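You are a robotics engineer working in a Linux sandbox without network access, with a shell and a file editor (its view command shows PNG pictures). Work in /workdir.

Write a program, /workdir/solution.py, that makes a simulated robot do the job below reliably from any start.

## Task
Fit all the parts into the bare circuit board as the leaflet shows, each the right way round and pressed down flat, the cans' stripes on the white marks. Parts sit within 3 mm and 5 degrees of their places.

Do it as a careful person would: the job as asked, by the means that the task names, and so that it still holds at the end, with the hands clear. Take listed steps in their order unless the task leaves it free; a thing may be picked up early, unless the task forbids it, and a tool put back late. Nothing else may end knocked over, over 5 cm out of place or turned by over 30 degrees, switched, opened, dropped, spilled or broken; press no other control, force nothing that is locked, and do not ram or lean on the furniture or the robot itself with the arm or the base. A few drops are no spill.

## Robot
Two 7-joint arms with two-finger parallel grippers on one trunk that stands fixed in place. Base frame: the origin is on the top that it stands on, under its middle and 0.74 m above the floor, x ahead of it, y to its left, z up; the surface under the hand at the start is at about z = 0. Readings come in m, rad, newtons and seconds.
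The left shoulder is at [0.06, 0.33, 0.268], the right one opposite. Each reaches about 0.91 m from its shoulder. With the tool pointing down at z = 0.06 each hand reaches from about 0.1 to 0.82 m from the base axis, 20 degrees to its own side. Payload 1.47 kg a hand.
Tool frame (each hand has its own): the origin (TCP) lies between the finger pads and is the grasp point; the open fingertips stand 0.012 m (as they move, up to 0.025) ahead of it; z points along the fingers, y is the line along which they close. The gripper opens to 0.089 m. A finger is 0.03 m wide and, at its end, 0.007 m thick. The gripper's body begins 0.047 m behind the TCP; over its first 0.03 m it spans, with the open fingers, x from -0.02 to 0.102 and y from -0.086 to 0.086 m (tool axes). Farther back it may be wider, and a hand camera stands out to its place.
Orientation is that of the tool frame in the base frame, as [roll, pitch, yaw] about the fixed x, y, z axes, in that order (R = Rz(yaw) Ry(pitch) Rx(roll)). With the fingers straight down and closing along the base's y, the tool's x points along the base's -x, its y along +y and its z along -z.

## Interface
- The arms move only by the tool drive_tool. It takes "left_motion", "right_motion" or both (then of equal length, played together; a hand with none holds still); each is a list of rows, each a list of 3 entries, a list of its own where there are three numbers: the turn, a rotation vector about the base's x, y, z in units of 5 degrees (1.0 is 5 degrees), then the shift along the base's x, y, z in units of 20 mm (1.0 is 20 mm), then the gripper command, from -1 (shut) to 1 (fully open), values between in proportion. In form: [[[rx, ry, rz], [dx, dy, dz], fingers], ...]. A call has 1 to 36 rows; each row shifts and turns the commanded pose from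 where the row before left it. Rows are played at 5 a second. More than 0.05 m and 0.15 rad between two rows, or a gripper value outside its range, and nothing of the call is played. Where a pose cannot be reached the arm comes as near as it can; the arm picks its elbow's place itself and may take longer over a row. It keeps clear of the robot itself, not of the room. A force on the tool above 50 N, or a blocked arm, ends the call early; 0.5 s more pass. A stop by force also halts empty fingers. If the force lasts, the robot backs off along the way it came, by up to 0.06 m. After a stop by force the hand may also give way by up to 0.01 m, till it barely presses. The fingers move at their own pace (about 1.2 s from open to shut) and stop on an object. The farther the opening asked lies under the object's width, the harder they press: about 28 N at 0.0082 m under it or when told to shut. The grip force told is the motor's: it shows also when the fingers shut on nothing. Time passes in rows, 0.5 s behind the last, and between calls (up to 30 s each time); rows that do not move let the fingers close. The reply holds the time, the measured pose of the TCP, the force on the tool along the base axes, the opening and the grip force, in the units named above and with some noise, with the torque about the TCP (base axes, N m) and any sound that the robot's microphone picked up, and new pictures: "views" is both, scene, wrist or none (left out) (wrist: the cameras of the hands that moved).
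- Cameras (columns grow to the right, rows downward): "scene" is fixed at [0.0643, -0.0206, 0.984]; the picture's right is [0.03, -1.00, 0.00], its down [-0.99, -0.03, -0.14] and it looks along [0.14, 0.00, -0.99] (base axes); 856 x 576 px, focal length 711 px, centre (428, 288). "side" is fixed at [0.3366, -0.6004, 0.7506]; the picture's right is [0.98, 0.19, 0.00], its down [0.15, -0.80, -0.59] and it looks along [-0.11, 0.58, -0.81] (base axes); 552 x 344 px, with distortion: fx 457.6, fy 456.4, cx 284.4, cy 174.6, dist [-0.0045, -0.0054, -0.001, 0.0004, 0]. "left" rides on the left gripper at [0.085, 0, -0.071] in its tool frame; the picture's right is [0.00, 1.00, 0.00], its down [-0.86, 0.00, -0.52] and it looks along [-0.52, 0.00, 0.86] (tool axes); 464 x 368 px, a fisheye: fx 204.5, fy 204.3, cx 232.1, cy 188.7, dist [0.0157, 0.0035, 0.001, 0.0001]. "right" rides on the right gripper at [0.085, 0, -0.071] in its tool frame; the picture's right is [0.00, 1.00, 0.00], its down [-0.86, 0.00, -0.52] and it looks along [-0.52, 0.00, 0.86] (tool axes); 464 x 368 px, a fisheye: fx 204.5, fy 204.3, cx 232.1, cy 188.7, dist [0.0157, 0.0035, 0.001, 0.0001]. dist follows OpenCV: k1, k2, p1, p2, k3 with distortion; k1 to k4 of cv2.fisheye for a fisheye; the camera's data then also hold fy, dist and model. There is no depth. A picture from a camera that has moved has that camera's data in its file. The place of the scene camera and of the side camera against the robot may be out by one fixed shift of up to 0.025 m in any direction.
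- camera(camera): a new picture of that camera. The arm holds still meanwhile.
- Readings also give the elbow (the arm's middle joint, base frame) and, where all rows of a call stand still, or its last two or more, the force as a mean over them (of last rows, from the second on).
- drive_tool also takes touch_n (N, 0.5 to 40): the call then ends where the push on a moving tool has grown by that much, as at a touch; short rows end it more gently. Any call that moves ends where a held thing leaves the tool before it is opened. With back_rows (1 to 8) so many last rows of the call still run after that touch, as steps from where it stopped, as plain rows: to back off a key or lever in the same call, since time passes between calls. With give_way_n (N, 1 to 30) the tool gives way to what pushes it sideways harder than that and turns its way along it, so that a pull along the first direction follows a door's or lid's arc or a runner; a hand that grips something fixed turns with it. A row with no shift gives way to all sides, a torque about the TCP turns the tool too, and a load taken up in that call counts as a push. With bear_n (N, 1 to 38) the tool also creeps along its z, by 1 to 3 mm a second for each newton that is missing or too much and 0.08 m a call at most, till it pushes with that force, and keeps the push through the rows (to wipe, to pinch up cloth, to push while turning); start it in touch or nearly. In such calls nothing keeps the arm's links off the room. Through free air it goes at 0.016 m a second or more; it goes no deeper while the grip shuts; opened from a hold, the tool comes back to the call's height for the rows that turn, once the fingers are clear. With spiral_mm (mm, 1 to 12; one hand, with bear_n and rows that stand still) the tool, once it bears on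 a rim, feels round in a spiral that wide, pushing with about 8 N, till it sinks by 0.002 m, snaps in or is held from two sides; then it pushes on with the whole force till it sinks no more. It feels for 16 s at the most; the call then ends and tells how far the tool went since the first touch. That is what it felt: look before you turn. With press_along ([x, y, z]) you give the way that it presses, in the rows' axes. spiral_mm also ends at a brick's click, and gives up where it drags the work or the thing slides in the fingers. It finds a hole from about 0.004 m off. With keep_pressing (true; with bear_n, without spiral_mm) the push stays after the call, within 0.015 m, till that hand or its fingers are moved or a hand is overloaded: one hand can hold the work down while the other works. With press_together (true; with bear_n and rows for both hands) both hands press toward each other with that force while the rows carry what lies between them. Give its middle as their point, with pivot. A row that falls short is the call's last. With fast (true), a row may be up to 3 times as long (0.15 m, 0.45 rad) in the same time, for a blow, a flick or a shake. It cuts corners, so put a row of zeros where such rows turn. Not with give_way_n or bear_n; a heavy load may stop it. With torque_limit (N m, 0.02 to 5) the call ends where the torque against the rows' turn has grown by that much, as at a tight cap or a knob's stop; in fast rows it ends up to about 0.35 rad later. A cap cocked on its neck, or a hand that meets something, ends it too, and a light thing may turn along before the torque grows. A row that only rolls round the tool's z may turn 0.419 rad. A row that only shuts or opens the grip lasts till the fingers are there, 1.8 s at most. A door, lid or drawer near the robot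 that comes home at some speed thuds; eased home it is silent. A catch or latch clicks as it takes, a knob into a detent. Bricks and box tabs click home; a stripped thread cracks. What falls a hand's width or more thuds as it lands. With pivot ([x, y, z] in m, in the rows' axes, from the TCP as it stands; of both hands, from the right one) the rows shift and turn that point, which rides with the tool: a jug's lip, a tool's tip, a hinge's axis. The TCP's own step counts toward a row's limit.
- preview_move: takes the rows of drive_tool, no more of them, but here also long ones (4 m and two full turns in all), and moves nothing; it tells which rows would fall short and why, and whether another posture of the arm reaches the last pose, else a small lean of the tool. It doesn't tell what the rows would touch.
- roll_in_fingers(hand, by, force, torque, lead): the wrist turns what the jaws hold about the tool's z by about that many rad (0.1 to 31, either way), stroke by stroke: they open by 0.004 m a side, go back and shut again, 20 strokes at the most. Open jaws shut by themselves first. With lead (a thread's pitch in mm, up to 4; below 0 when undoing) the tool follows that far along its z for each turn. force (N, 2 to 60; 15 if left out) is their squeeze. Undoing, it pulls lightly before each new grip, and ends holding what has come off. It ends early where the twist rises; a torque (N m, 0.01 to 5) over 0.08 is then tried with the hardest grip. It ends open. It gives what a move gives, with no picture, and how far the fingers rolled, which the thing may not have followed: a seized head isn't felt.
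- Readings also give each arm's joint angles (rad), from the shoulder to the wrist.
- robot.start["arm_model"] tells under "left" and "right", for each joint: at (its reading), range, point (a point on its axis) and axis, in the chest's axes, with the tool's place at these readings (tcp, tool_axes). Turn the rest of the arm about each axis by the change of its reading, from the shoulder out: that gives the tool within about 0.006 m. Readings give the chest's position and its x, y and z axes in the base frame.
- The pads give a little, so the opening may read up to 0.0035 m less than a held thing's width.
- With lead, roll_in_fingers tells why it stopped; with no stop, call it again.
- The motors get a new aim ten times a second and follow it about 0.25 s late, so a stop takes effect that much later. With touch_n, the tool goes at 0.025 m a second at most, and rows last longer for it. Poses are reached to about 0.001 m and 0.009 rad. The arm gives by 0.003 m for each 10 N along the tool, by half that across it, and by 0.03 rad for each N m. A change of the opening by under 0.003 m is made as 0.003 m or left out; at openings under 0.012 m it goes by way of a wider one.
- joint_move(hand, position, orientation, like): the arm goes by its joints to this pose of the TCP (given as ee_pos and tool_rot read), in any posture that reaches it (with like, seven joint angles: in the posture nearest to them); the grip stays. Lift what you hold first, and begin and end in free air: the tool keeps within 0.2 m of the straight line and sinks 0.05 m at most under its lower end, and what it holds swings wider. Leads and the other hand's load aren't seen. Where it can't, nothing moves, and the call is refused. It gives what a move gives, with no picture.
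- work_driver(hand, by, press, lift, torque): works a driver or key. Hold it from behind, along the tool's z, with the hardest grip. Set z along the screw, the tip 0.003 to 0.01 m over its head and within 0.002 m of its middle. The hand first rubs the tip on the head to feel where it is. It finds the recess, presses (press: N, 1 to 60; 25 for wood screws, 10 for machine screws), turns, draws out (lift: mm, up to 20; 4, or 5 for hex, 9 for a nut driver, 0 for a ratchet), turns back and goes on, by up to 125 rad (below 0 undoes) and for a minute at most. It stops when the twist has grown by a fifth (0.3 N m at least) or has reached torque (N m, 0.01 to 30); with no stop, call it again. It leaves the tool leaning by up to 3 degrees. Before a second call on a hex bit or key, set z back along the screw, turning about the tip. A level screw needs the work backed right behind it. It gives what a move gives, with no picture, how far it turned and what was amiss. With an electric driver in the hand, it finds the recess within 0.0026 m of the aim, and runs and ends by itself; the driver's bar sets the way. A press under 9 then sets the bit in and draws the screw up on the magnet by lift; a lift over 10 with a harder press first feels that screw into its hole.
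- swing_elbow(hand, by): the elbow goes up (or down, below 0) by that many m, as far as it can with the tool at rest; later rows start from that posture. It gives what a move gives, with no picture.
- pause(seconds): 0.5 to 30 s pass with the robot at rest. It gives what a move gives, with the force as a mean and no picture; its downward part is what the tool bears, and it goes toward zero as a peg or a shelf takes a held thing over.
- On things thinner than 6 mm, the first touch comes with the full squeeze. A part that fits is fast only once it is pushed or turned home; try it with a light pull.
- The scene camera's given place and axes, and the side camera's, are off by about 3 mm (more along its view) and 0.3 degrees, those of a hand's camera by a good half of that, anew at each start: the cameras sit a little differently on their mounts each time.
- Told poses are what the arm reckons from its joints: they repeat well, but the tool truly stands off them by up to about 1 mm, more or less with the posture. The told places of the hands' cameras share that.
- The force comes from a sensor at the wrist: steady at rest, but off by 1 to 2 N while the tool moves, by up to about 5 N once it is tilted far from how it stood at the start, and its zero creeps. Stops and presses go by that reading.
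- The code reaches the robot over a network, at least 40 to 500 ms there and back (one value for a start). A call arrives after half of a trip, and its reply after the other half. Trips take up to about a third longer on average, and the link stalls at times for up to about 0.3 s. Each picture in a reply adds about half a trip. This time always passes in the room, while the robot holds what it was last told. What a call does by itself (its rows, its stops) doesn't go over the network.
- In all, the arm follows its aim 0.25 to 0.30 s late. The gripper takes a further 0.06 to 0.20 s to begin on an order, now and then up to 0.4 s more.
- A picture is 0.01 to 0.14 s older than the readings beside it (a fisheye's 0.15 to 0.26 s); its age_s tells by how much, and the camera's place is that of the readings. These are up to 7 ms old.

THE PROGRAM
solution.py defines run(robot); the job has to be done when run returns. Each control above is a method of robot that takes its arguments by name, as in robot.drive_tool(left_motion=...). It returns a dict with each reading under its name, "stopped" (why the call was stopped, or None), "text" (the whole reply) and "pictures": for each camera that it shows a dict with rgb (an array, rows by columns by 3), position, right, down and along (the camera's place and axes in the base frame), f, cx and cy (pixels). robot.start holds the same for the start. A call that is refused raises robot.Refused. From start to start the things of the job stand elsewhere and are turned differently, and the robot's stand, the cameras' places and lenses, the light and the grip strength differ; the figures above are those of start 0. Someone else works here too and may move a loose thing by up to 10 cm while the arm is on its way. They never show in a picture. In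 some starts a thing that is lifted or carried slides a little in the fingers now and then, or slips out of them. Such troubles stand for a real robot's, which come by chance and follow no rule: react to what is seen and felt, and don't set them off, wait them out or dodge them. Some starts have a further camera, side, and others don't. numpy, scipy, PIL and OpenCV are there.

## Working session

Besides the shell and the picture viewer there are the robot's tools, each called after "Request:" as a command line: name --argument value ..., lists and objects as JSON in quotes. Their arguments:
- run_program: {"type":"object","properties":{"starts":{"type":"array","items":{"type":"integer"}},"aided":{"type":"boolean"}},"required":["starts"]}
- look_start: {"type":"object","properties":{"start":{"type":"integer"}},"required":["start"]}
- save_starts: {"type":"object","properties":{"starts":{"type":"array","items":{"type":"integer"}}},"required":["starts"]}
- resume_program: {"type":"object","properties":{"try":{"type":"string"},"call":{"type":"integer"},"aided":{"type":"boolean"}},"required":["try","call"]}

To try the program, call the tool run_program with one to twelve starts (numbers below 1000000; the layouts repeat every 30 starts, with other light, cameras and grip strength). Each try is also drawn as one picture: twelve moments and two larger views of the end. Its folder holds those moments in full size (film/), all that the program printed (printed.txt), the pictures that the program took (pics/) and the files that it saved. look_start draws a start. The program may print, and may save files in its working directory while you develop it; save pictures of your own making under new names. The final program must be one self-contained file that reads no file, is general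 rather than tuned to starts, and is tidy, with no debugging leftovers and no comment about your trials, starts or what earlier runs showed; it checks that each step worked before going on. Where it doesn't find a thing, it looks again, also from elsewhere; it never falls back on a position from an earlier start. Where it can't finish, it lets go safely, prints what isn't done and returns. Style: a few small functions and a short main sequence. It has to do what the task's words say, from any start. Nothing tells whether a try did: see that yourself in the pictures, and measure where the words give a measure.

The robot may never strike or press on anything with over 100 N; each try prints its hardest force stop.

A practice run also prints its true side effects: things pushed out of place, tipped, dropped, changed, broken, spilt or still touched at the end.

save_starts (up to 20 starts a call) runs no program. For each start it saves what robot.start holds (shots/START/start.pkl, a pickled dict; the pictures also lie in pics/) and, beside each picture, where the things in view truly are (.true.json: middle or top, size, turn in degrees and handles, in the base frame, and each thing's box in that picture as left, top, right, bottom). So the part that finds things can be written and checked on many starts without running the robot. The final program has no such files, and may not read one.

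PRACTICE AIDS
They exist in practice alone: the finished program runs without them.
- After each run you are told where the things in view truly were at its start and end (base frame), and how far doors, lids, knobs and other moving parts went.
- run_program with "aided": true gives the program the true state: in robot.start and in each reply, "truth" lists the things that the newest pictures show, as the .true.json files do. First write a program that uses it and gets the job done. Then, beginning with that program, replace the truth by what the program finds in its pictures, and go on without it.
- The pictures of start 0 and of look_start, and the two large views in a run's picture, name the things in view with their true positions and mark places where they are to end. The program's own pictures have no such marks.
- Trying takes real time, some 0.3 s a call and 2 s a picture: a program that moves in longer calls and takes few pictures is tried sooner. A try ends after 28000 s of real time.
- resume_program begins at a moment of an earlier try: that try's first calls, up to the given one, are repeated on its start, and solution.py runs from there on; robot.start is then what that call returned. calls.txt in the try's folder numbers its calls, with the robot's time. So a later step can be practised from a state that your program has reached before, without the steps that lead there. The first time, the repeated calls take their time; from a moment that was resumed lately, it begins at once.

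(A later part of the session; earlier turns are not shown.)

```bash
cd /workdir; cat src/c_board.py src/d_find.py
```

```text
# ---------------------------------------------------------------- the board

def level_grid(middle, radius, step):
    ticks = np.arange(-round(radius / step), round(radius / step) + 1) * step
    return middle + np.dstack(np.meshgrid(ticks, ticks)) @ np.array([X, Y])


def peak(scores):
    """The best score of a map, and its (column, row) from the map's middle, to a part of a cell."""
    row, column = np.unravel_index(scores.argmax(), scores.shape)
    place = np.array([column, row], float)
    for axis, (line, at) in enumerate([(scores[row], column), (scores[:, column], row)]):
        if 0 < at < len(line) - 1:
            before, top, after = line[at - 1:at + 2]
            place[axis] += (before - after) / (2 * (before - 2 * top + after) - 1e-9)
    return scores.max(), place - (np.array(scores.shape[::-1]) - 1) / 2


def seen_pads(view, board, reach):
    """The solder pads that show within reach of where they should be, and their pixels."""
    step = 0.2 * MM
    radius = np.linalg.norm(level_grid(0, 2.4 * MM, step), axis=-1)
    ring = blur((radius > 1 * MM) & (radius < 2.1 * MM), 1.5)
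    found, pixels = [], []
    for pad in PADS:
        patch = carried(board, level_grid(pad, 2.4 * MM + reach, step))
        if view.covers(patch).all():
            score, place = peak(cv2.matchTemplate(view.sample(patch)[..., 0].copy(), ring, cv2.TM_CCOEFF_NORMED))
            if score > 0.6 and np.abs(place).max() * step < reach - step:
                found.append(pad)
                pixels.append(view.pixels(carried(board, pad + np.r_[place * step, 0])))
    return np.reshape(found, (-1, 3)), np.reshape(pixels, (-1, 2))


def fit_board(views, board, mount, reaches, doubt):
    """The board's pose and the camera's mount from the pads in the views, and how many pads agree.

    doubt scales how far the mount may change: 1 to calibrate, near 0 to keep it."""
    spread = doubt * np.repeat([4 * MM, np.radians(0.4)], 3)
    step = np.zeros(12)

    def moved(step):
        return nudged(board, step[:6]), nudged(mount, step[6:])

    def errors(step, seen):
        frame, camera = moved(step)
        misses = [(view.remount(camera).pixels(carried(frame, points)) - pixels).ravel()
                  for view, (points, pixels) in zip(views, seen)]
        level = np.r_[(frame[2, 3] - BOARD_TOP) / MM, frame[:2, 2] / 0.01]
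        return np.concatenate([0.3 * step[6:] / spread, 0.3 * level, *misses])

    for reach in reaches:
        seen = [seen_pads(view.remount(moved(step)[1]), moved(step)[0], reach) for view in views]
        step = least_squares(errors, step, loss="cauchy", f_scale=0.5, x_scale=MM, args=[seen]).x
    return *moved(step), int((np.abs(errors(step, seen)[9:]).reshape(-1, 2).max(1) < 0.6).sum())


def patches(views, height, test):
    """The pose and sides of each level patch at a height whose colour passes a test in all near views."""
    step = 1.5 * MM
    points = level_grid(HUB * [1, 1, 0] + height * Z, 0.54, step)
    shown, failed = np.zeros((2, *points.shape[:2]), bool)
    for view in views:
        near = view.covers(points) & (np.linalg.norm((points - view.place)[..., :2], axis=-1) < 0.22)
        shown |= near
        failed |= near & ~test(*np.moveaxis(view.sample(points), -1, 0))
    mask = (blur(shown & ~failed, 1.5) > 0.4).astype(np.uint8)
    for outline in cv2.findContours(mask, cv2.RETR_EXTERNAL, cv2.CHAIN_APPROX_SIMPLE)[0]:
        centre, sides, angle = cv2.minAreaRect(outline)
        axes = turn(Z, angle + 90 * (sides[0] < sides[1]))
        yield pose(points[0, 0] + np.r_[centre, 0] * step, axes), np.sort(sides)[::-1] * step


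def find_board(view, mount):
    """The bare board's pose, from its green face and its pads; None if it doesn't show."""
    for frame, sides in patches([view], BOARD_TOP, lambda r, g, b: (g > 1.2 * b) & (g > 1.5 * r)):
        if np.abs(sides - BOARD_SIZE).max() < 12 * MM:
            fits = [fit_board([view], frame @ pose(axes=turn(Z, half)), mount, (4 * MM, 2 * MM), 0.01)
                    for half in (0, 180)]
            board, _, count = max(fits, key=lambda fit: fit[2])
            if count >= 10:
                return board
    return None


def find_mats(views):
    """The mats as solids with their poses, with a margin for their dim edges."""
    return [(box(None, *sides / MM + 5, (-MAT_TOP / MM, 0)), frame)
            for frame, sides in patches(views, MAT_TOP, lambda r, g, b: (r > 1.25 * g) & (b > 0.95 * g))
            if sides.min() > 0.08]


# ---------------------------------------------------------------- finding parts

def views_of(kind, spot, views):
    """The nearest views that show a spot, weighed for a part there."""
    away = {view: np.linalg.norm(view.place - spot) for view in views if view.covers(spot)}
    near = [view for view in sorted(away, key=away.get)[:4] if away[view] < 1.35 * min(away.values())]
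    return [view.weighed(kind, spot) for view in near]


def likely_spots(kind, views, points, allowed, count):
    """The allowed points of a grid around which the views show most of a kind's materials."""
    total, weights = 0, 1e-9
    for view in views:
        cells = view.cells(points)
        weight = view.open[cells] / np.linalg.norm(points - view.place, axis=-1) ** 4
        evidence = view.against(kind, view.cells(points[allowed])).evidence.max(0)[cells]
        total, weights = total + weight * evidence, weights + weight
    size = kind.radius / np.linalg.norm(points[0, 1] - points[0, 0])
    total = blur(total / weights * allowed, 0.4 * size)
    tops = (total == cv2.dilate(total, np.ones((int(size) * 2 + 1,) * 2))) & (total > 0.1)
    return points[tops][np.argsort(-total[tops])[:count]]


def placings(kind, directions, middle, reach):
    """A part in some directions, with its middle at or near a point."""
    ticks = (-reach, 0, reach)
    return np.array([pose(middle + [x, y, 0] - axes @ kind.middle, axes)
                     for axes in directions for x in ticks for y in ticks])


def all_round(directions):
    return [turn(Z, yaw) @ axes for yaw in range(0, 360, 15) for axes in directions]


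def showing(kind, score):
    """A score as a share of what a part gets that shows clearly."""
    _, materials, area = kind.looks
    return score / (1.9 * area * (materials >= 0).sum(1).mean())


def stand_at(kind, spot, views, board):
    """A part that stands in a mat near a spot: its best pose that faces as the board does and its best of all,
    and how well each shows."""
    middle = np.r_[spot[:2], board[2, 3] - BOARD_TOP + MAT_TOP + kind.middle[2]]
    square = turn(Z, np.degrees(np.arctan2(board[1, 0], board[0, 0])))
    guesses = placings(kind, all_round([square]), middle, 0.25 * kind.radius)
    climbs = [climb(kind, guesses[:9], views, (2, 2, 0, 0, 0, 0), 3), climb(kind, guesses, views, (2, 2, 0, 0, 0, 8), 6)]
    return [frames[0] for frames, _ in climbs], np.array([showing(kind, scores[0]) for _, scores in climbs])


def find_standing(kind, views, mats, board):
    """The rough pose of a part that stands in a mat; None if none shows."""
    points = level_grid(HUB * [1, 1, 0] + (MAT_TOP + 0.7 * kind.size[2]) * Z, 0.54, 3 * MM)
    on_mat = gaps(points * [1, 1, 0] + MAT_TOP * Z, mats) < 5 * MM
    best, found = 0.15, None
    for spot in likely_spots(kind, views, points, on_mat, 4):
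        near = views_of(kind, spot, views)
        if near:
            frames, scores = stand_at(kind, spot, near, board)
            if scores.max() > best:
                best, found = scores.max(), frames[int(scores[1] > scores[0] + 0.15)]
    return found


def confirm_standing(kind, seen, view, board):
    """The exact pose of a part that was seen in a mat, from a close view; None if it isn't there.
    It is taken to face as the board does unless the view shows that it doesn't."""
    middle = carried(seen, kind.middle)
    views, ahead = [view.weighed(kind, middle)], unit((middle - view.place) * [1, 1, 0])
    (square, free), _ = stand_at(kind, middle, views, board)
    steps = max(round(kind.radius / (12 * MM)), 1)
    frames = [refine(kind, free, views, (2, 2, 0.01, 0.01, 0.01, 10))]
    frames += [refine(kind, pose(step * 2.5 * MM * ahead) @ square, views, (2, 2, 0.01, 0.01, 0.01, 0.01))
               for step in range(-steps, steps + 1)]
    colours, scores = likeness(kind, frames, views)
    scores[0] -= 0.2
    best = scores.argmax()
    return frames[best] if colours[best] > 0.1 else None


def roll_of_can(kind, frame, view):
    """The pose of a can in the fingers, which may have rolled and slid down in them."""
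    views = [view.weighed(kind, carried(frame, kind.middle))]
    guesses = [frame @ pose(-slide * MM * Z, turn(Z, roll)) for slide in range(-1, 9) for roll in range(-60, 61, 4)]
    frames, _ = climb(kind, np.array(guesses), views, (0, 0, 1, 0, 0, 3), 4)
    return refine(kind, frames[0], views, (0.3, 0.3, 3, 0.1, 0.1, 10))


def ground_under(points, ground):
    """The height of the ground under some points."""
    tops = [carried(frame, solid.corners)[:, 2].max() for solid, frame in ground]
    return np.max([top * (gaps(points * [1, 1, 0] + (top - 2 * MM) * Z, [thing]) < 0)
                   for top, thing in zip(tops, ground)], axis=0)


def lie_at(kind, middle, views, keep):
    """Poses of a part that lies in any way about a point, the most agreeing first, and their scores."""
    guesses = placings(kind, all_round([righting(up).as_matrix() for up, _ in kind.rests]), middle, 0.25 * kind.radius)
    best = agreement(kind, guesses, views).reshape(-1, 9).argmax(1)
    return climb(kind, guesses[best + 9 * np.arange(len(best))], views, (2, 2, 2, 6, 6, 8), keep)


def find_lying(kind, views, ground, board):
    """The places in front of the robot where a part seems to lie, the likeliest first."""
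    points = level_grid(HUB * [1, 1, 0], 0.54, 3 * MM)
    off_robot = np.min([np.linalg.norm(points[..., :2] - foot, axis=-1) for foot in FEET], axis=0) > 0.075
    in_reach = off_robot & (np.abs(points[..., 0] - HUB[0]) < 0.22)
    on_board = (np.abs(carried(inverse(board), points)[..., :2]) < np.array(BOARD_SIZE) / 2).all(-1)
    height = ground_under(points, ground)
    surface = np.digitize(height, [MAT_TOP / 2, (MAT_TOP + BOARD_TOP) / 2]) + on_board  # bench, mat, holder or board
    points[..., 2], found = height + kind.size.min() / 2, []
    for number in np.unique(surface):
        for spot in likely_spots(kind, views, points, in_reach & (surface == number), 3):
            near = views_of(kind, spot, views)
            if near:
                frames, scores = lie_at(kind, spot, near, 8)
                found.append((showing(kind, scores[0]), *carried(frames[0], kind.middle)))
    return [np.array(middle) for score, *middle in sorted(found, reverse=True) if score > 0.15]


def middle_of(kind, spot, views):
    """The point near a spot at which the views agree in showing a kind's materials."""
    points = np.array([level_grid(spot + rise * MM * Z, 25 * MM, 2.5 * MM) for rise in range(-10, 40, 2)])
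    sigma = 0.4 * views[0].focus[0] * kind.radius / np.linalg.norm(views[0].place - spot)
    total = sum(blur(view.evidence[:-1].max(0), sigma)[view.cells(points)] for view in views)
    return points.reshape(-1, 3)[total.argmax()]


def settled(kind, frame, ground):
    """A part's pose laid flat on the ground, in the nearest of its rests."""
    middle = carried(frame, kind.middle)
    height = middle[2] - ground_under(middle, ground)
    up, rest = max(kind.rests, key=lambda rest: rest[0] @ frame[2, :3] - abs(rest[1] - height))
    return nudged(frame, np.r_[0, 0, rest - height, righting(frame[:3, :3] @ up).as_rotvec()], middle)


def best_pose(kind, frames, bonus, views, floor):
    """The likeliest of some poses of a lying part, by its look, its pins and a bonus for each, and how well its
    colours show there. Only its pins tell how a buzzer has rolled."""
    pins = functools.partial(pin_marks, kind, views=views, floor=floor)
    rolls = [pose(axes=turn(Z, angle)) for angle in range(0, 180, 6 if kind is BUZZER else 180)]
    frames = [max((frame @ roll for roll in rolls), key=pins) for frame in frames]
    colours, scores = likeness(kind, frames, views)
    best = np.argmax(scores + bonus + [0.3 * np.tanh(2 * pins(frame)) for frame in frames])
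    return frames[best], colours[best]


def confirm_lying(kind, spot, views, ground):
    """The exact pose of a part that lies near a spot, from close views, and how well its colours show there.
    It is taken to lie flat unless the views show that it doesn't."""
    views, floor = [view.past(ground, spot).weighed(kind, spot) for view in views], ground_under(spot, ground)
    telling, distinct = np.s_[:3, 2:3] if kind is BUZZER else np.s_[:3, :3], []
    for frame in lie_at(kind, middle_of(kind, spot, views), views, 200 if kind is BUZZER else 60)[0]:
        if len(distinct) < 10 and all((frame * other)[telling].sum(0).min() < 0.87 for other in distinct):
            distinct.append(frame)
    frames = [refine(kind, frame, views, (3, 3, 3, 10, 10, 10)) for frame in distinct]
    frames += [refine(kind, settled(kind, frame, ground), views, (3, 3, 0.3, 0.01, 0.01, 10)) for frame in frames]
    frame, _ = best_pose(kind, frames, np.repeat([0, 0.1], len(distinct)), views, floor)
    twins = [refine(kind, frame @ twin, views, (1, 1, 0.5, 0.01, 0.01, 3)) for twin in kind.twins]
    return best_pose(kind, twins, 0, views, floor)


def confirm_held(kind, frame, ahead, views):
    """The exact pose of a part in the other hand, which points ahead; the part may have slid, and a can rolled."""
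    views = [view.weighed(kind, carried(frame, kind.middle)) for view in views]
    guesses = [pose(slide * MM * ahead) @ frame @ pose(axes=turn(Z, roll))
               for slide in range(-2, 12, 2) for roll in range(0, 360, 8 if kind in STRIPED else 360)]
    frames, _ = climb(kind, np.array(guesses), views, (1, 1, 1, 1.5, 1.5, 1.5), 6)
    return refine(kind, frames[0], views, (2, 2, 2, 4, 4, 4))
```

```bash
cd /workdir; cat src/e_hand.py src/f_bench.py
```

```text
# ---------------------------------------------------------------- the hands

DOWN = turn(Y, 180)
WIDEST = 89 * MM
PARKED = [0.6, -0.9, -0.87, 2.2, -0.64, 1.6, -2.35]  # joint angles that turn a shoulder out of the other arm's way
EASY = (35, 300)  # the headings that leave the wrist some room to turn either way
Grip = namedtuple("Grip", "kind held width")  # held: the part's pose in the tool's frame


class Trouble(Exception):
    """A step did not go as planned."""


class Astray(Trouble):
    """A hand did not get where it was sent."""


def pointing_down(place, yaw=0, pitch=0):
    return pose(place, turn(Z, yaw) @ turn(Y, pitch) @ DOWN)


def backed(tool, distance):
    return tool @ pose(-distance * Z)


def yaw_of(tool):
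    _, _, z, w = Rotation.from_matrix(tool[:3, :3] @ DOWN.T).as_quat()
    return np.degrees(2 * np.arctan2(z, w))


def raised(tool):
    """The tool drawn back along its fingers to the height at which it travels."""
    return backed(tool, max(HUB[2] - tool[2, 3], 0) / max(-tool[2, 2], 0.5))


def fingertip(opening):
    """How far the fingertips stand ahead of the tool's origin."""
    return np.interp(opening / MM, [30, 45, 60, 89], [25, 23.7, 21, 12.5]) * MM


def fingers(opening, stroke=0):
    """The fingers' pads, shanks and links in the tool's frame, with the room they need to open by a stroke."""
    tip, half = fingertip(opening) / MM, opening / MM / 2
    return [box(None, width, (side * half, side * (half + thick + stroke / MM / 2))[::side], (tip - back, tip - front))
            for side in (1, -1)
            for width, thick, front, back in ((30, 7, 0, 38), (19, 13, 6.5, 38), (22, 19, 38, 50), (26, 36, 50, 70))]


class Hand:
    """One arm: its readings, the pose it was last sent to, its camera's mount, and the board as it sees it."""

    def __init__(self, robot, name, side):
        self.robot, self.name, self.side = robot, name, side
        self.board, self.grip, self.asked, self.snapped = None, None, WIDEST, False
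        self.rest = pointing_down([0.33, 0.55 * side, 0.30], 50 * side)
        self.read(robot.start)
        self.aim = self.tool
        self.mount = inverse(self.tool) @ told_pose(robot.start["pictures"][name])

    def read(self, reply):
        axes = Rotation.from_euler("xyz", reply[self.name + "_tool_rot"]).as_matrix()
        self.tool = pose(reply[self.name + "_ee_pos"], axes)
        self.force, self.opening = np.array(reply[self.name + "_contact_force"]), reply[self.name + "_opening"]
        self.joints = np.array(reply[self.name + "_joint angles"])
        self.snapped |= "snap" in reply.get("text", "")

    def rows(self, goals, pace, turning):
        rows, fingers_at = [], float(np.clip(2 * self.asked / WIDEST - 1, -1, 1))
        for start, goal in zip([self.aim, *goals], goals):
            shift, angle = goal[:3, 3] - start[:3, 3], np.degrees(turn_between(start, goal))
            count = int(max(np.linalg.norm(shift) / pace, np.linalg.norm(angle) / turning)) + 1
            rows += [[(angle / 5 / count).tolist(), (shift / 0.02 / count).tolist(), fingers_at]] * count
        return rows

    def drive(self, goals, pace=40 * MM, **options):
        """Go through some poses; the reply is returned. A part that leaves the fingers is a trouble."""
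        rows = self.rows(goals, pace, 8)
        for first in range(0, len(rows), 36):
            reply = self.robot.drive_tool(**{self.name + "_motion": rows[first:first + 36]}, **options)
            cut_short = reply["stopped"] or "out of reach" in reply["text"]
            if cut_short:
                break
        self.read(reply)
        self.aim = self.tool if cut_short else goals[-1]
        if self.grip and self.opening < max(self.grip.width - 5 * MM, 1 * MM):
            self.grip = None
            raise Trouble("the part slipped out of the fingers")
        return reply

    def move(self, *goals, pace=40 * MM, **options):
        """Go through some poses in free air, and check the arrival."""
        self.drive(goals, pace, **options)
        if np.linalg.norm((self.aim - self.tool)[:3, 3]) > 2 * MM:
            self.drive([self.aim] * 3)
        give = (0.7 + 0.4 * max(np.linalg.norm(self.force) - 3, 0)) * MM  # by how much the aim can differ from the tool
        shift, angle = (self.aim - self.tool)[:3, 3], turn_between(self.tool, self.aim)
        self.aim = nudged(self.tool, np.r_[shift.clip(-give, give), angle.clip(-0.006, 0.006)])
        if np.linalg.norm((goals[-1] - self.tool)[:3, 3]) > 5 * MM or degrees_between(self.tool, goals[-1]) > 3.5:
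            raise Astray(f"the {self.name} hand did not get where it was sent")

    def bearing(self, place):
        """The direction of a place from the shoulder, in degrees toward the arm's own side."""
        out = place[:2] - SHOULDERS[self.side]
        return self.side * np.degrees(np.arctan2(out[1], out[0]))

    def heading(self, tool):
        """The tool's yaw from the arm's own direction, in degrees along the range that the wrist can turn."""
        return (self.side * yaw_of(tool) - self.bearing(tool[:3, 3]) + 15) % 360 - 15

    def headed(self, place, heading):
        return pointing_down(place, self.side * (heading + self.bearing(place)))

    def route(self, goal, hub=HUB):
        """Up, across with the fingers down, and down; a large turn is made at a hub, the way the wrist allows."""
        start = self.aim
        first, last = (self.heading(tool) + self.bearing(tool[:3, 3]) - self.bearing(hub) for tool in (start, goal))
        turning = [self.headed(hub, heading) for heading in np.linspace(first, last, 4).clip(*EASY)]
        leave, arrive = (pointing_down(raised(tool)[:3, 3], yaw_of(tool)) for tool in (start, goal))
        return [raised(start), leave, *(turning if abs(last - first) > 100 else []), arrive, raised(goal), goal]

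    def swing_to(self, tool, joints):
        """Rise, and go by the joints to a high pose, in the posture nearest to some angles."""
        self.drive([pose(max(0.24 - self.tool[2, 3], 0) * Z) @ self.tool])
        angles = Rotation.from_matrix(tool[:3, :3]).as_euler("xyz").tolist()
        try:
            reply = self.robot.joint_move(hand=self.name, position=tool[:3, 3].tolist(), orientation=angles, like=joints)
        except self.robot.Refused as refusal:
            raise Astray(f"the {self.name} arm could not change its posture") from refusal
        self.read(reply)
        self.aim = self.tool

    def travel(self, goal):
        """Go to a far pose; where a joint comes to its end on the way, start anew with the elbow up."""
        try:
            self.move(*self.route(goal))
        except Astray:
            if np.abs(self.joints[::2]).max() < 3:
                raise
            out, heading = goal[:2, 3] - SHOULDERS[self.side], np.clip(self.heading(goal), *EASY)
            place = np.r_[goal[:2, 3] - max(np.linalg.norm(out) - 0.55, 0) * unit(out), 0.24]
            elbow_up = [-11 - self.bearing(place), 0, 0, 130, 0, 60, heading - 175]
            self.swing_to(self.headed(place, heading), np.radians(elbow_up).tolist())
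            self.move(*self.route(goal))

    def roll_to(self, goal):
        """Go to a pose close by, rolling about the tool's axis the way the wrist allows."""
        roll = self.side * (self.heading(self.aim) - self.heading(goal))
        self.move(*(self.aim @ pose(axes=turn(Z, roll * part)) for part in (1 / 3, 2 / 3)), goal)

    def park(self):
        """Go out of the other arm's way."""
        if np.linalg.norm((self.tool - self.rest)[:3, 3]) > 0.02:
            with contextlib.suppress(Astray):
                self.move(*self.route(self.rest, np.array([0.30, 0.17 * self.side, 0.27])))
            if np.abs(self.joints - PARKED).max() > 0.35:
                self.swing_to(self.rest, PARKED)

    def strain(self, tool):
        """How awkward a pose is: with the arm folded or stretched, the gripper near a foot, or the wrist wound up."""
        out, wrist = np.linalg.norm(carried(tool, [0 * Z, -0.3 * Z])[:, :2] - SHOULDERS[self.side], axis=1)
        folded = 3 * max(0.25 - out, 0) + 15 * np.linalg.norm(tool[:2, 2]) * max(0.3 - wrist, 0)
        outline = carried(tool, [(0.1, 0, -0.07), (0, 0.086, -0.07), (0, -0.086, -0.07)])[:, None, :2]
        camera, *sides = np.linalg.norm(outline - FEET, axis=-1).min(1)
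        crowded = 5 * max(0.13 - camera, 0) + 20 * max(0.1 - min(camera, *sides), 0)
        wound = not EASY[0] - 10 < self.heading(tool) < EASY[1] + 10
        return folded + max(out - 0.62, 0) + crowded + 0.15 * wound

    def can_reach(self, goal):
        try:
            rows = self.rows(self.route(goal), 1, 179)
            text = self.robot.preview_move(**{self.name + "_motion": rows})["text"]
        except self.robot.Refused:
            return False
        return "every row is in reach" in text or ("joint 1" in text and "another posture" in text)

    def open(self, width):
        self.grip, self.asked = None, width
        self.drive([self.aim])

    def close_on(self, frame, grip, flat=False):
        """Go in over a part at a pose, feeling for what may be in the way, and close the fingers on it.
        For a flat part they go on till they touch the ground."""
        tool = frame @ inverse(grip.held)
        self.move(backed(tool, 8 * MM), pace=10 * MM, touch_n=8)
        if flat:
            self.drive([backed(tool, -4 * MM)], pace=1.2 * MM, touch_n=3)
        else:
            self.move(tool, pace=2 * MM, touch_n=5)
        self.open(0)
        if abs(self.opening - grip.width) > 4 * MM:
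            self.open(min(max(self.opening, grip.width) + 8 * MM, WIDEST))
            raise Trouble("the fingers did not close on the part as planned")
        short = carried(inverse(self.tool), tool[:3, 3]) * [1, 0, 1]
        self.grip = Grip(grip.kind, pose(short) @ grip.held, self.opening)

    def fingers(self):
        return [(solid, self.tool) for solid in fingers(max(self.opening, 0))]

    def look(self):
        """A picture of the hand's camera once the arm has settled, without the fingers."""
        self.drive([self.aim] * 3)
        picture = self.robot.camera(camera=self.name)["pictures"][self.name]
        return View(picture, self.tool, self.mount).without(self.fingers())


# ---------------------------------------------------------------- the bench

LOOKOUTS = [(0.27, 0.20, 0), (0.33, 0.31, 10), (0.26, 0.33, 50), (0.32, 0.14, 0)]  # x, y and yaw of the left hand
STROKE = 4.5 * MM  # how much wider than a part the fingers open in a tight place


class Bench:
    """The two hands and what they know: the mats, the parts that stand in them by the site each is meant for,
    the holes that each stood in, the seated parts, where the hands have gone for a grip, and where a part that
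    has fallen was left."""

    def __init__(self, robot):
        self.hands = [Hand(robot, "right", -1), Hand(robot, "left", 1)]
        self.mats, self.loose, self.homes, self.seated, self.tried = [], {}, {}, [], []
        self.left_at, self.clear_to = None, 0

    def other(self, hand):
        return self.hands[hand is self.hands[0]]

    def make_way_for(self, hand):
        self.other(hand).park()

    def parts(self, hand):
        return ([(grown(site.kind.hull, 2 * MM), frame) for site, frame in self.loose.items()]
                + [(site.kind.hull, hand.board @ seat(site)) for site in self.seated])

    def ground(self, hand):
        return [(box(None, 2000, 2000, (-30, 0)), pose())] + self.mats + [(solid, hand.board) for solid in HOLDER]

    def leaflet(self, hand):
        """The room where the leaflet leans: behind the mats, the board and every place where a part has lain."""
        edge = max(carried(frame, solid.corners)[:, 0].max() for solid, frame in self.ground(hand)[1:])
        return box(None, (0, 300), 1000, (-100, 320)), pose(max(edge + 0.03, self.clear_to) * X, turn(Y, 30))

    def obstacles(self, hand):
        return [*self.parts(hand), *self.ground(hand), self.leaflet(hand)]

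    def known(self, hand):
        """What stands out of the ground and could be taken for a part that is sought."""
        return self.parts(hand) + [(solid, hand.board) for solid in HOLDER[1:]]


def calibrate(hand):
    """Find the board, then fit its pose and the camera's mount to views of it from many sides."""
    for x, y in ((0.30, 0), (0.30, 0.1), (0.30, -0.1), (0.24, 0)):
        hand.travel(pointing_down([x, y, 0.15]))
        views = [hand.look()]
        board = find_board(views[0], hand.mount)
        if board is not None:
            break
    else:
        raise Trouble("the board was not found")
    for x, y, yaw, pitch in ((0.035, 0, 0, 25), (0.035, 0, 0, -20), (0.02, 0.07, 0, 0), (0.02, -0.07, 0, 0),
                             (0.01, 0, 90, 0), (0, 0, 180, 0)):
        hand.move(pointing_down(board[:3, 3] + [x, y, 0.075], yaw * hand.side, pitch))
        views.append(hand.look())
    hand.board, hand.mount, count = fit_board(views, board, hand.mount, (6 * MM, 3 * MM, 1 * MM), 1)
    if count < 50:
        raise Trouble("the board's pads did not show well enough")


def look_round(bench, hand, lookouts):
    bench.make_way_for(hand)
    hand.asked, views = WIDEST, []
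    for x, y, yaw in lookouts:
        tool = pointing_down([x, y * hand.side, HUB[2]], yaw * hand.side)
        if hand.can_reach(tool):
            with contextlib.suppress(Astray):
                hand.travel(tool)
            views.append(hand.look())
    return views


def take_stock(bench, sites, views):
    """Find the mats, and the parts for some sites that stand in them, the larger ones first."""
    bench.mats, bench.loose = find_mats(views) or bench.mats, {}
    for site in sorted(sites, key=lambda site: -site.kind.size.prod()):
        frame = find_standing(site.kind, views, bench.mats, bench.hands[1].board) if bench.mats else None
        if frame is not None:
            bench.loose[site] = frame
            views = [view.without([(site.kind.hull, frame)]) for view in views]


def survey(bench):
    """Calibrate both hands and find the parts."""
    views = []
    for hand in bench.hands:
        bench.make_way_for(hand)
        hand.asked = WIDEST
        calibrate(hand)
        views += look_round(bench, hand, LOOKOUTS)
    take_stock(bench, LEAFLET, views)
```

```bash
cd /workdir; cat src/g_grip.py src/h_insert.py
```

```text
# ---------------------------------------------------------------- gripping

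Option = namedtuple("Option", "cost hand grip tools")
WRIST = [box(None, (-20, 110), 172, (-100, -47)), box(None, (-50, 110), 172, (-200, -100)), box(None, 200, 200, (-370, -200))]


def grip_at(kind, place, axes):
    """The grip with the fingertips at a place on a part and the tool's axes so, centred on what the pads meet."""
    tips = pose(place, axes)
    solids = [carried(inverse(tips), solid.corners) for solid in kind.whole]
    met = [y for corners in solids for y in corners[:, 1]
           if (corners.min(0) < [13 * MM, 1, -0.5 * MM]).all() and corners[:, 0].max() > -13 * MM] or [0]
    width = max(met) - min(met)
    return Grip(kind, inverse(tips @ pose([0, min(met) + width / 2, -fingertip(width)])), width)


def upright_grips(kind, lowest):
    """Grips from a part's top, each with a cost. The best is low, closes on its sides and sees its front, which
    matters most on a part that can roll; but some parts would keel over between fingers on their sides."""
    keels = kind in (HEAT_SINK, BUZZER)
    costs = {90: 0.6, 270: 0.6, 0: 0, 180: 0} if keels else {90: 0, 270: 0.05, 0: 0.15, 180: 0.15}
    return [(cost * (1 + 5 * kind.rolls) + 15 * (tip - lowest), grip_at(kind, tip * Z, turn(Z, angle) @ DOWN))
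            for angle, cost in costs.items()
            for tip in lowest + np.array([0, 2, 4]) * MM if tip == lowest or tip < kind.high[2] - 7 * MM]


def clearance(tool, width, obstacles, stroke=STROKE):
    """The least gap between the obstacles and a hand that closes on a part of some width, or opens from it."""
    points = []
    for solid in fingers(width, stroke) + WRIST:
        low, high = solid.corners.min(0), solid.corners.max(0)
        step = max(2.5 * MM, (high - low).min() / 8)
        ticks = [np.linspace(*ends, int((ends[1] - ends[0]) / step) + 2) for ends in zip(low, high)]
        points.append(np.stack(np.meshgrid(*ticks), -1).reshape(-1, 3))
    near = [thing for thing in obstacles if gaps(carried(tool, [0 * Z, -0.2 * Z]), [thing]).min() < 0.15]
    return gaps(carried(tool, np.vstack(points)), near).min() if near else np.inf


def tightness(gap):
    """The cost of a gap between a hand and other things; an overlap costs most."""
    return 0.05 * max(1.5 - gap / MM, 0) + 0.5 * max(-gap / MM, 0)


def grip_options(bench, hands, grips, places):
    """Each hand with each grip, priced for holding the part at all of some places, each a pose as a hand sees it."""
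    options = []
    for hand in hands:
        obstacles = bench.obstacles(hand)
        for cost, grip in grips:
            tools = [place(hand) @ inverse(grip.held) for place in places]
            if grip.width > 3 * MM and max(tool[2, 2] for tool in tools) < -0.45:
                cost += max(map(hand.strain, tools)) + 0.01 * (hand.aim[2, 3] > 0.25)
                cost += sum(tightness(clearance(tool, grip.width, obstacles)) for tool in tools)
                options.append(Option(cost, hand, grip, tools))
    return options


def choose(bench, options):
    """The cheapest of some options that its hand can reach; one like those tried before costs more."""
    def price(option):
        tool = option.tools[0]
        return option.cost + 0.25 * sum(np.linalg.norm((tool - old)[:3, 3]) < 5 * MM and degrees_between(tool, old) < 15
                                        for old in bench.tried)

    for option in sorted(options, key=price)[:24]:
        if option.cost < 4:
            bench.make_way_for(option.hand)
            if all(map(option.hand.can_reach, option.tools)):
                bench.tried.append(option.tools[0])
                return option
    raise Trouble("no grip is in reach")


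def hovering(tool):
    return backed(tool, max(0.09 - tool[2, 3], 0.03) / -tool[2, 2])


def pick_up(bench, hand, frame, grip):
    tool = frame @ inverse(grip.held)
    roomy = clearance(tool, grip.width, bench.obstacles(hand), 3 * STROKE) > 0
    hand.open(grip.width + STROKE * (1 + 2 * roomy))
    hand.travel(hovering(tool))
    body = carried(frame, grip.kind.hull.corners)
    floor = ground_under(body.mean(0), bench.ground(hand))
    hand.close_on(frame, grip, flat=body[:, 2].max() < floor + 9 * MM and carried(tool, fingertip(grip.width) * Z)[2] < floor + 2 * MM)
    hand.move(backed(hand.aim, 12 * MM), pace=6 * MM)


def let_go(hand):
    hand.open(min(max(hand.opening, 0) + STROKE, WIDEST))
    hand.drive([backed(hand.aim, 0.02)], pace=10 * MM)
    hand.drive([raised(hand.aim)])


def take_standing(bench, site):
    """Look closely at a part in its mat and pick it up; the hand that holds it is returned."""
    kind, seen = site.kind, bench.loose.pop(site)
    places = [lambda hand: seen, lambda hand: hand.board @ seat(site)]
    options = grip_options(bench, bench.hands, upright_grips(kind, kind.tip), places)
    bench.loose[site] = seen
    _, hand, grip, tools = choose(bench, options)
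    hand.asked = WIDEST
    hand.travel(hovering(tools[0]))
    del bench.loose[site]
    frame = confirm_standing(kind, seen, hand.look().without(bench.parts(hand)), hand.board)
    if frame is None or degrees_between(seen, frame) > 30:
        take_stock(bench, list(bench.loose), [view for hand in bench.hands for view in look_round(bench, hand, LOOKOUTS)])
        raise Trouble("the part does not stand as it did")
    bench.homes[site] = frame
    pick_up(bench, hand, frame, grip)
    return hand


# ---------------------------------------------------------------- inserting

FIRMEST = 39  # newtons


def press(hand, goal, unloaded, hardest, deepest):
    """Push down toward a pose in short steps that lean against the arm's give, until the part snaps home,
    the force passes a limit or the tool gets too deep."""
    inward = unit(SHOULDERS[hand.side] - goal[:2, 3])
    while not hand.snapped and hand.aim[2, 3] > goal[2, 3] - 0.04:
        force, miss = hand.force - unloaded, (goal - hand.tool)[:3, 3]
        if np.linalg.norm(force) > hardest or miss[2] > deepest:
            return
        step = np.r_[0.6 * miss[:2], -2.3 * MM, 0, 0, 0]
        if force[2] > 2:
            step += np.r_[(0.12 * force[:2] + 0.46 * inward) * MM, 0, 0.7 * turn_between(hand.tool, goal)]
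        if hand.drive([nudged(hand.aim, step)])["stopped"]:
            return


def caught(hand, unloaded):
    """Whether the held part's pins are in holes: a part that only stands on them slides aside when nudged."""
    start = hand.tool
    light = pose(np.r_[start[:2, 3], hand.aim[2, 3] + 0.3 * MM * max((hand.force - unloaded)[2] - 2, 0)], hand.aim[:3, :3])
    hand.drive([light, light, light @ pose(5 * MM * Y)])
    moved, resistance = (inverse(start) @ hand.tool)[1, 3], (unloaded - hand.force) @ start[:3, 1]
    hand.drive([light])
    return resistance > 0.5 + 1.3 * moved / MM


def approach(hand, goal):
    """Bring the held part down until its pins are a little over their holes, even if it has slid in the fingers.
    The force on the free hand is returned."""
    hand.travel(pose(0.03 * Z) @ goal)
    unloaded = hand.force
    if hand.drive([pose(14 * MM * Z) @ goal], pace=3 * MM, touch_n=5)["stopped"]:
        hand.drive([pose(7 * MM * Z) @ hand.tool])
    return unloaded


def deepest(hand):
    """How far under its goal the hand may get, as the part slides in it, before the fingertips land."""
    return np.clip(carried(inverse(hand.grip.held), fingertip(hand.grip.width) * Z)[2] - 2.5 * MM, 0, 3 * MM)


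def catches(hand, aims):
    """Try the held part's pins in their holes, each time where those are likeliest after all misses so far.
    Each aim is a pose of the tool and its odds. Whenever the pins catch, the pose and the free force are yielded."""
    shifts = level_grid(0, 4 * MM, 0.25 * MM)
    odds = np.multiply.outer([weight for _, weight in aims], (1 + ((shifts / MM) ** 2).sum(-1) / 2) ** -2.5)
    for attempt in range(25 + 5 * len(aims)):
        number, *cell = np.unravel_index(gaussian_filter(odds, (0, 2, 2)).argmax(), odds.shape)
        goal = pose(shifts[tuple(cell)]) @ aims[number][0]
        if attempt == 0 or degrees_between(hand.aim, goal) > 60:
            unloaded = approach(hand, goal)
        else:
            hand.move(pose((hand.aim - goal)[2, 3] * Z) @ goal)
        hand.snapped = False
        press(hand, goal, unloaded, 6, deepest(hand))
        tried = (hand.tool - aims[number][0])[:3, 3]
        away, sank = np.linalg.norm((shifts - tried)[..., :2], axis=-1) / MM, tried[2] < 0.3 * PIN
        if hand.snapped or sank or caught(hand, unloaded):
            yield pose(np.r_[hand.tool[:2, 3], goal[2, 3]], goal[:3, :3]), unloaded
            odds[number] *= 0.05 + 0.5 * np.exp(-(away / 1.8) ** 2)
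        odds[number] *= 1 - 0.8 * np.exp(-(away / 0.8) ** 4)
        hand.drive([pose(7 * MM * Z) @ hand.tool], pace=5 * MM)
        if sank and attempt > 1:
            raise Trouble("no pins were felt under the part")
    raise Trouble("the pins did not find their holes")


def aims_at(bench, hand, place, turns):
    """The tool's poses that put the held part at a place, turned by each of some angles, with the odds of each;
    only those within reach, and with room for the fingers where a part has rolled in them."""
    tools = {angle: place @ pose(axes=turn(Z, angle)) @ inverse(hand.grip.held) for angle in turns}
    return [(tool, turns[angle]) for angle, tool in tools.items()
            if (not hand.grip.kind.rolls or clearance(tool, hand.grip.width, bench.obstacles(hand), 0) > -0.5 * MM)
            and (angle != 180 or hand.can_reach(tool))]


def push_home(hand, site):
    """Press on the top of a part whose pins are in their holes, with the shut fingers.
    Tell whether it snapped home or is as low as if it had."""
    top = hand.board @ seat(site) @ pose(site.kind.high[2] * Z)
    goal = backed(pose(top[:3, 3], hand.aim[:3, :3]), fingertip(0))
    hand.open(0)
    hand.travel(backed(goal, 2 * PIN))
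    hand.snapped = False
    press(hand, goal, hand.force, FIRMEST, 4 * MM)
    height = hand.tool[2, 3] - goal[2, 3]
    hand.drive([raised(hand.aim)])
    return hand.snapped or -3.5 * MM < height < 0


def put_back(bench, hand, site):
    """Stand the held can in its holes in the mat again, to be gripped anew."""
    aims = site in bench.homes and aims_at(bench, hand, bench.homes[site], {0: 1, -8: 0.1, 8: 0.1})
    if aims:
        next(catches(hand, aims))
        bench.loose[site] = bench.homes[site]
        let_go(hand)


def check_roll(hand, site):
    """Over the site, see by its stripe how far a can has rolled in the fingers; False if the stripe can't show."""
    if site.kind not in STRIPED or hand.grip.held[0, 1] > -0.9:
        return False
    hand.travel(pose(0.03 * Z) @ hand.board @ seat(site) @ inverse(hand.grip.held))
    view = hand.look()
    frame = roll_of_can(site.kind, hand.tool @ hand.grip.held, view)
    roll = np.degrees(turn_between(hand.grip.held, inverse(hand.tool) @ frame)[2])
    hand.grip = hand.grip._replace(held=pose(axes=turn(Z, roll)) @ hand.grip.held)
    return True


def likely_turns(hand, site, fallen):
    """The angles by which the held part may be turned from what is thought, with their odds."""
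    if check_roll(hand, site):
        return {0: 1, -8: 0.05, 8: 0.05}
    if site.kind is BUZZER and fallen:
        return {angle: 1 / (1 + abs(angle) / 12) for angle in range(-84, 96, 12)}
    if site.kind.rolls:
        return {0: 1, -12: 0.08, 12: 0.08, -24: 0.06, 24: 0.06}
    return {0: 1, 180: 0.5} if fallen and site.kind in KEYED else {0: 1}


def sinks(hand, goal, unloaded, firmness):
    """Press the held part on and tell whether its pins went in. One that only seemed caught, or is the wrong way
    round, doesn't begin to sink under a moderate force, and is pressed no harder."""
    sunk = max(hand.tool[2, 3] - 0.8 * MM, goal[2, 3] + 3 * MM)
    press(hand, goal, unloaded, firmness, deepest(hand))
    if hand.tool[2, 3] < sunk:
        press(hand, goal, unloaded, FIRMEST, deepest(hand))
    return hand.snapped or (hand.tool[2, 3] < sunk and caught(hand, unloaded))


def insert(bench, hand, site, fallen):
    """Seat the held part and let go of it."""
    aims = aims_at(bench, hand, hand.board @ seat(site), likely_turns(hand, site, fallen))
    if not any(odds == 1 for _, odds in aims):
        put_back(bench, hand, site)
        raise Trouble("the fingers have no room with the part as it sits in them")
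    for count, (goal, unloaded) in enumerate(catches(hand, aims)):
        if sinks(hand, goal, unloaded, (15 if site.kind in (BUZZER, BLACK_CAN) else 21) + min(2 * count, 8)):
            break
    hand.drive([hand.tool], pace=4 * MM)
    let_go(hand)
    if not hand.snapped:
        push_home(hand, site)
    if not hand.snapped:
        raise Trouble("the part was not heard to go home")
```

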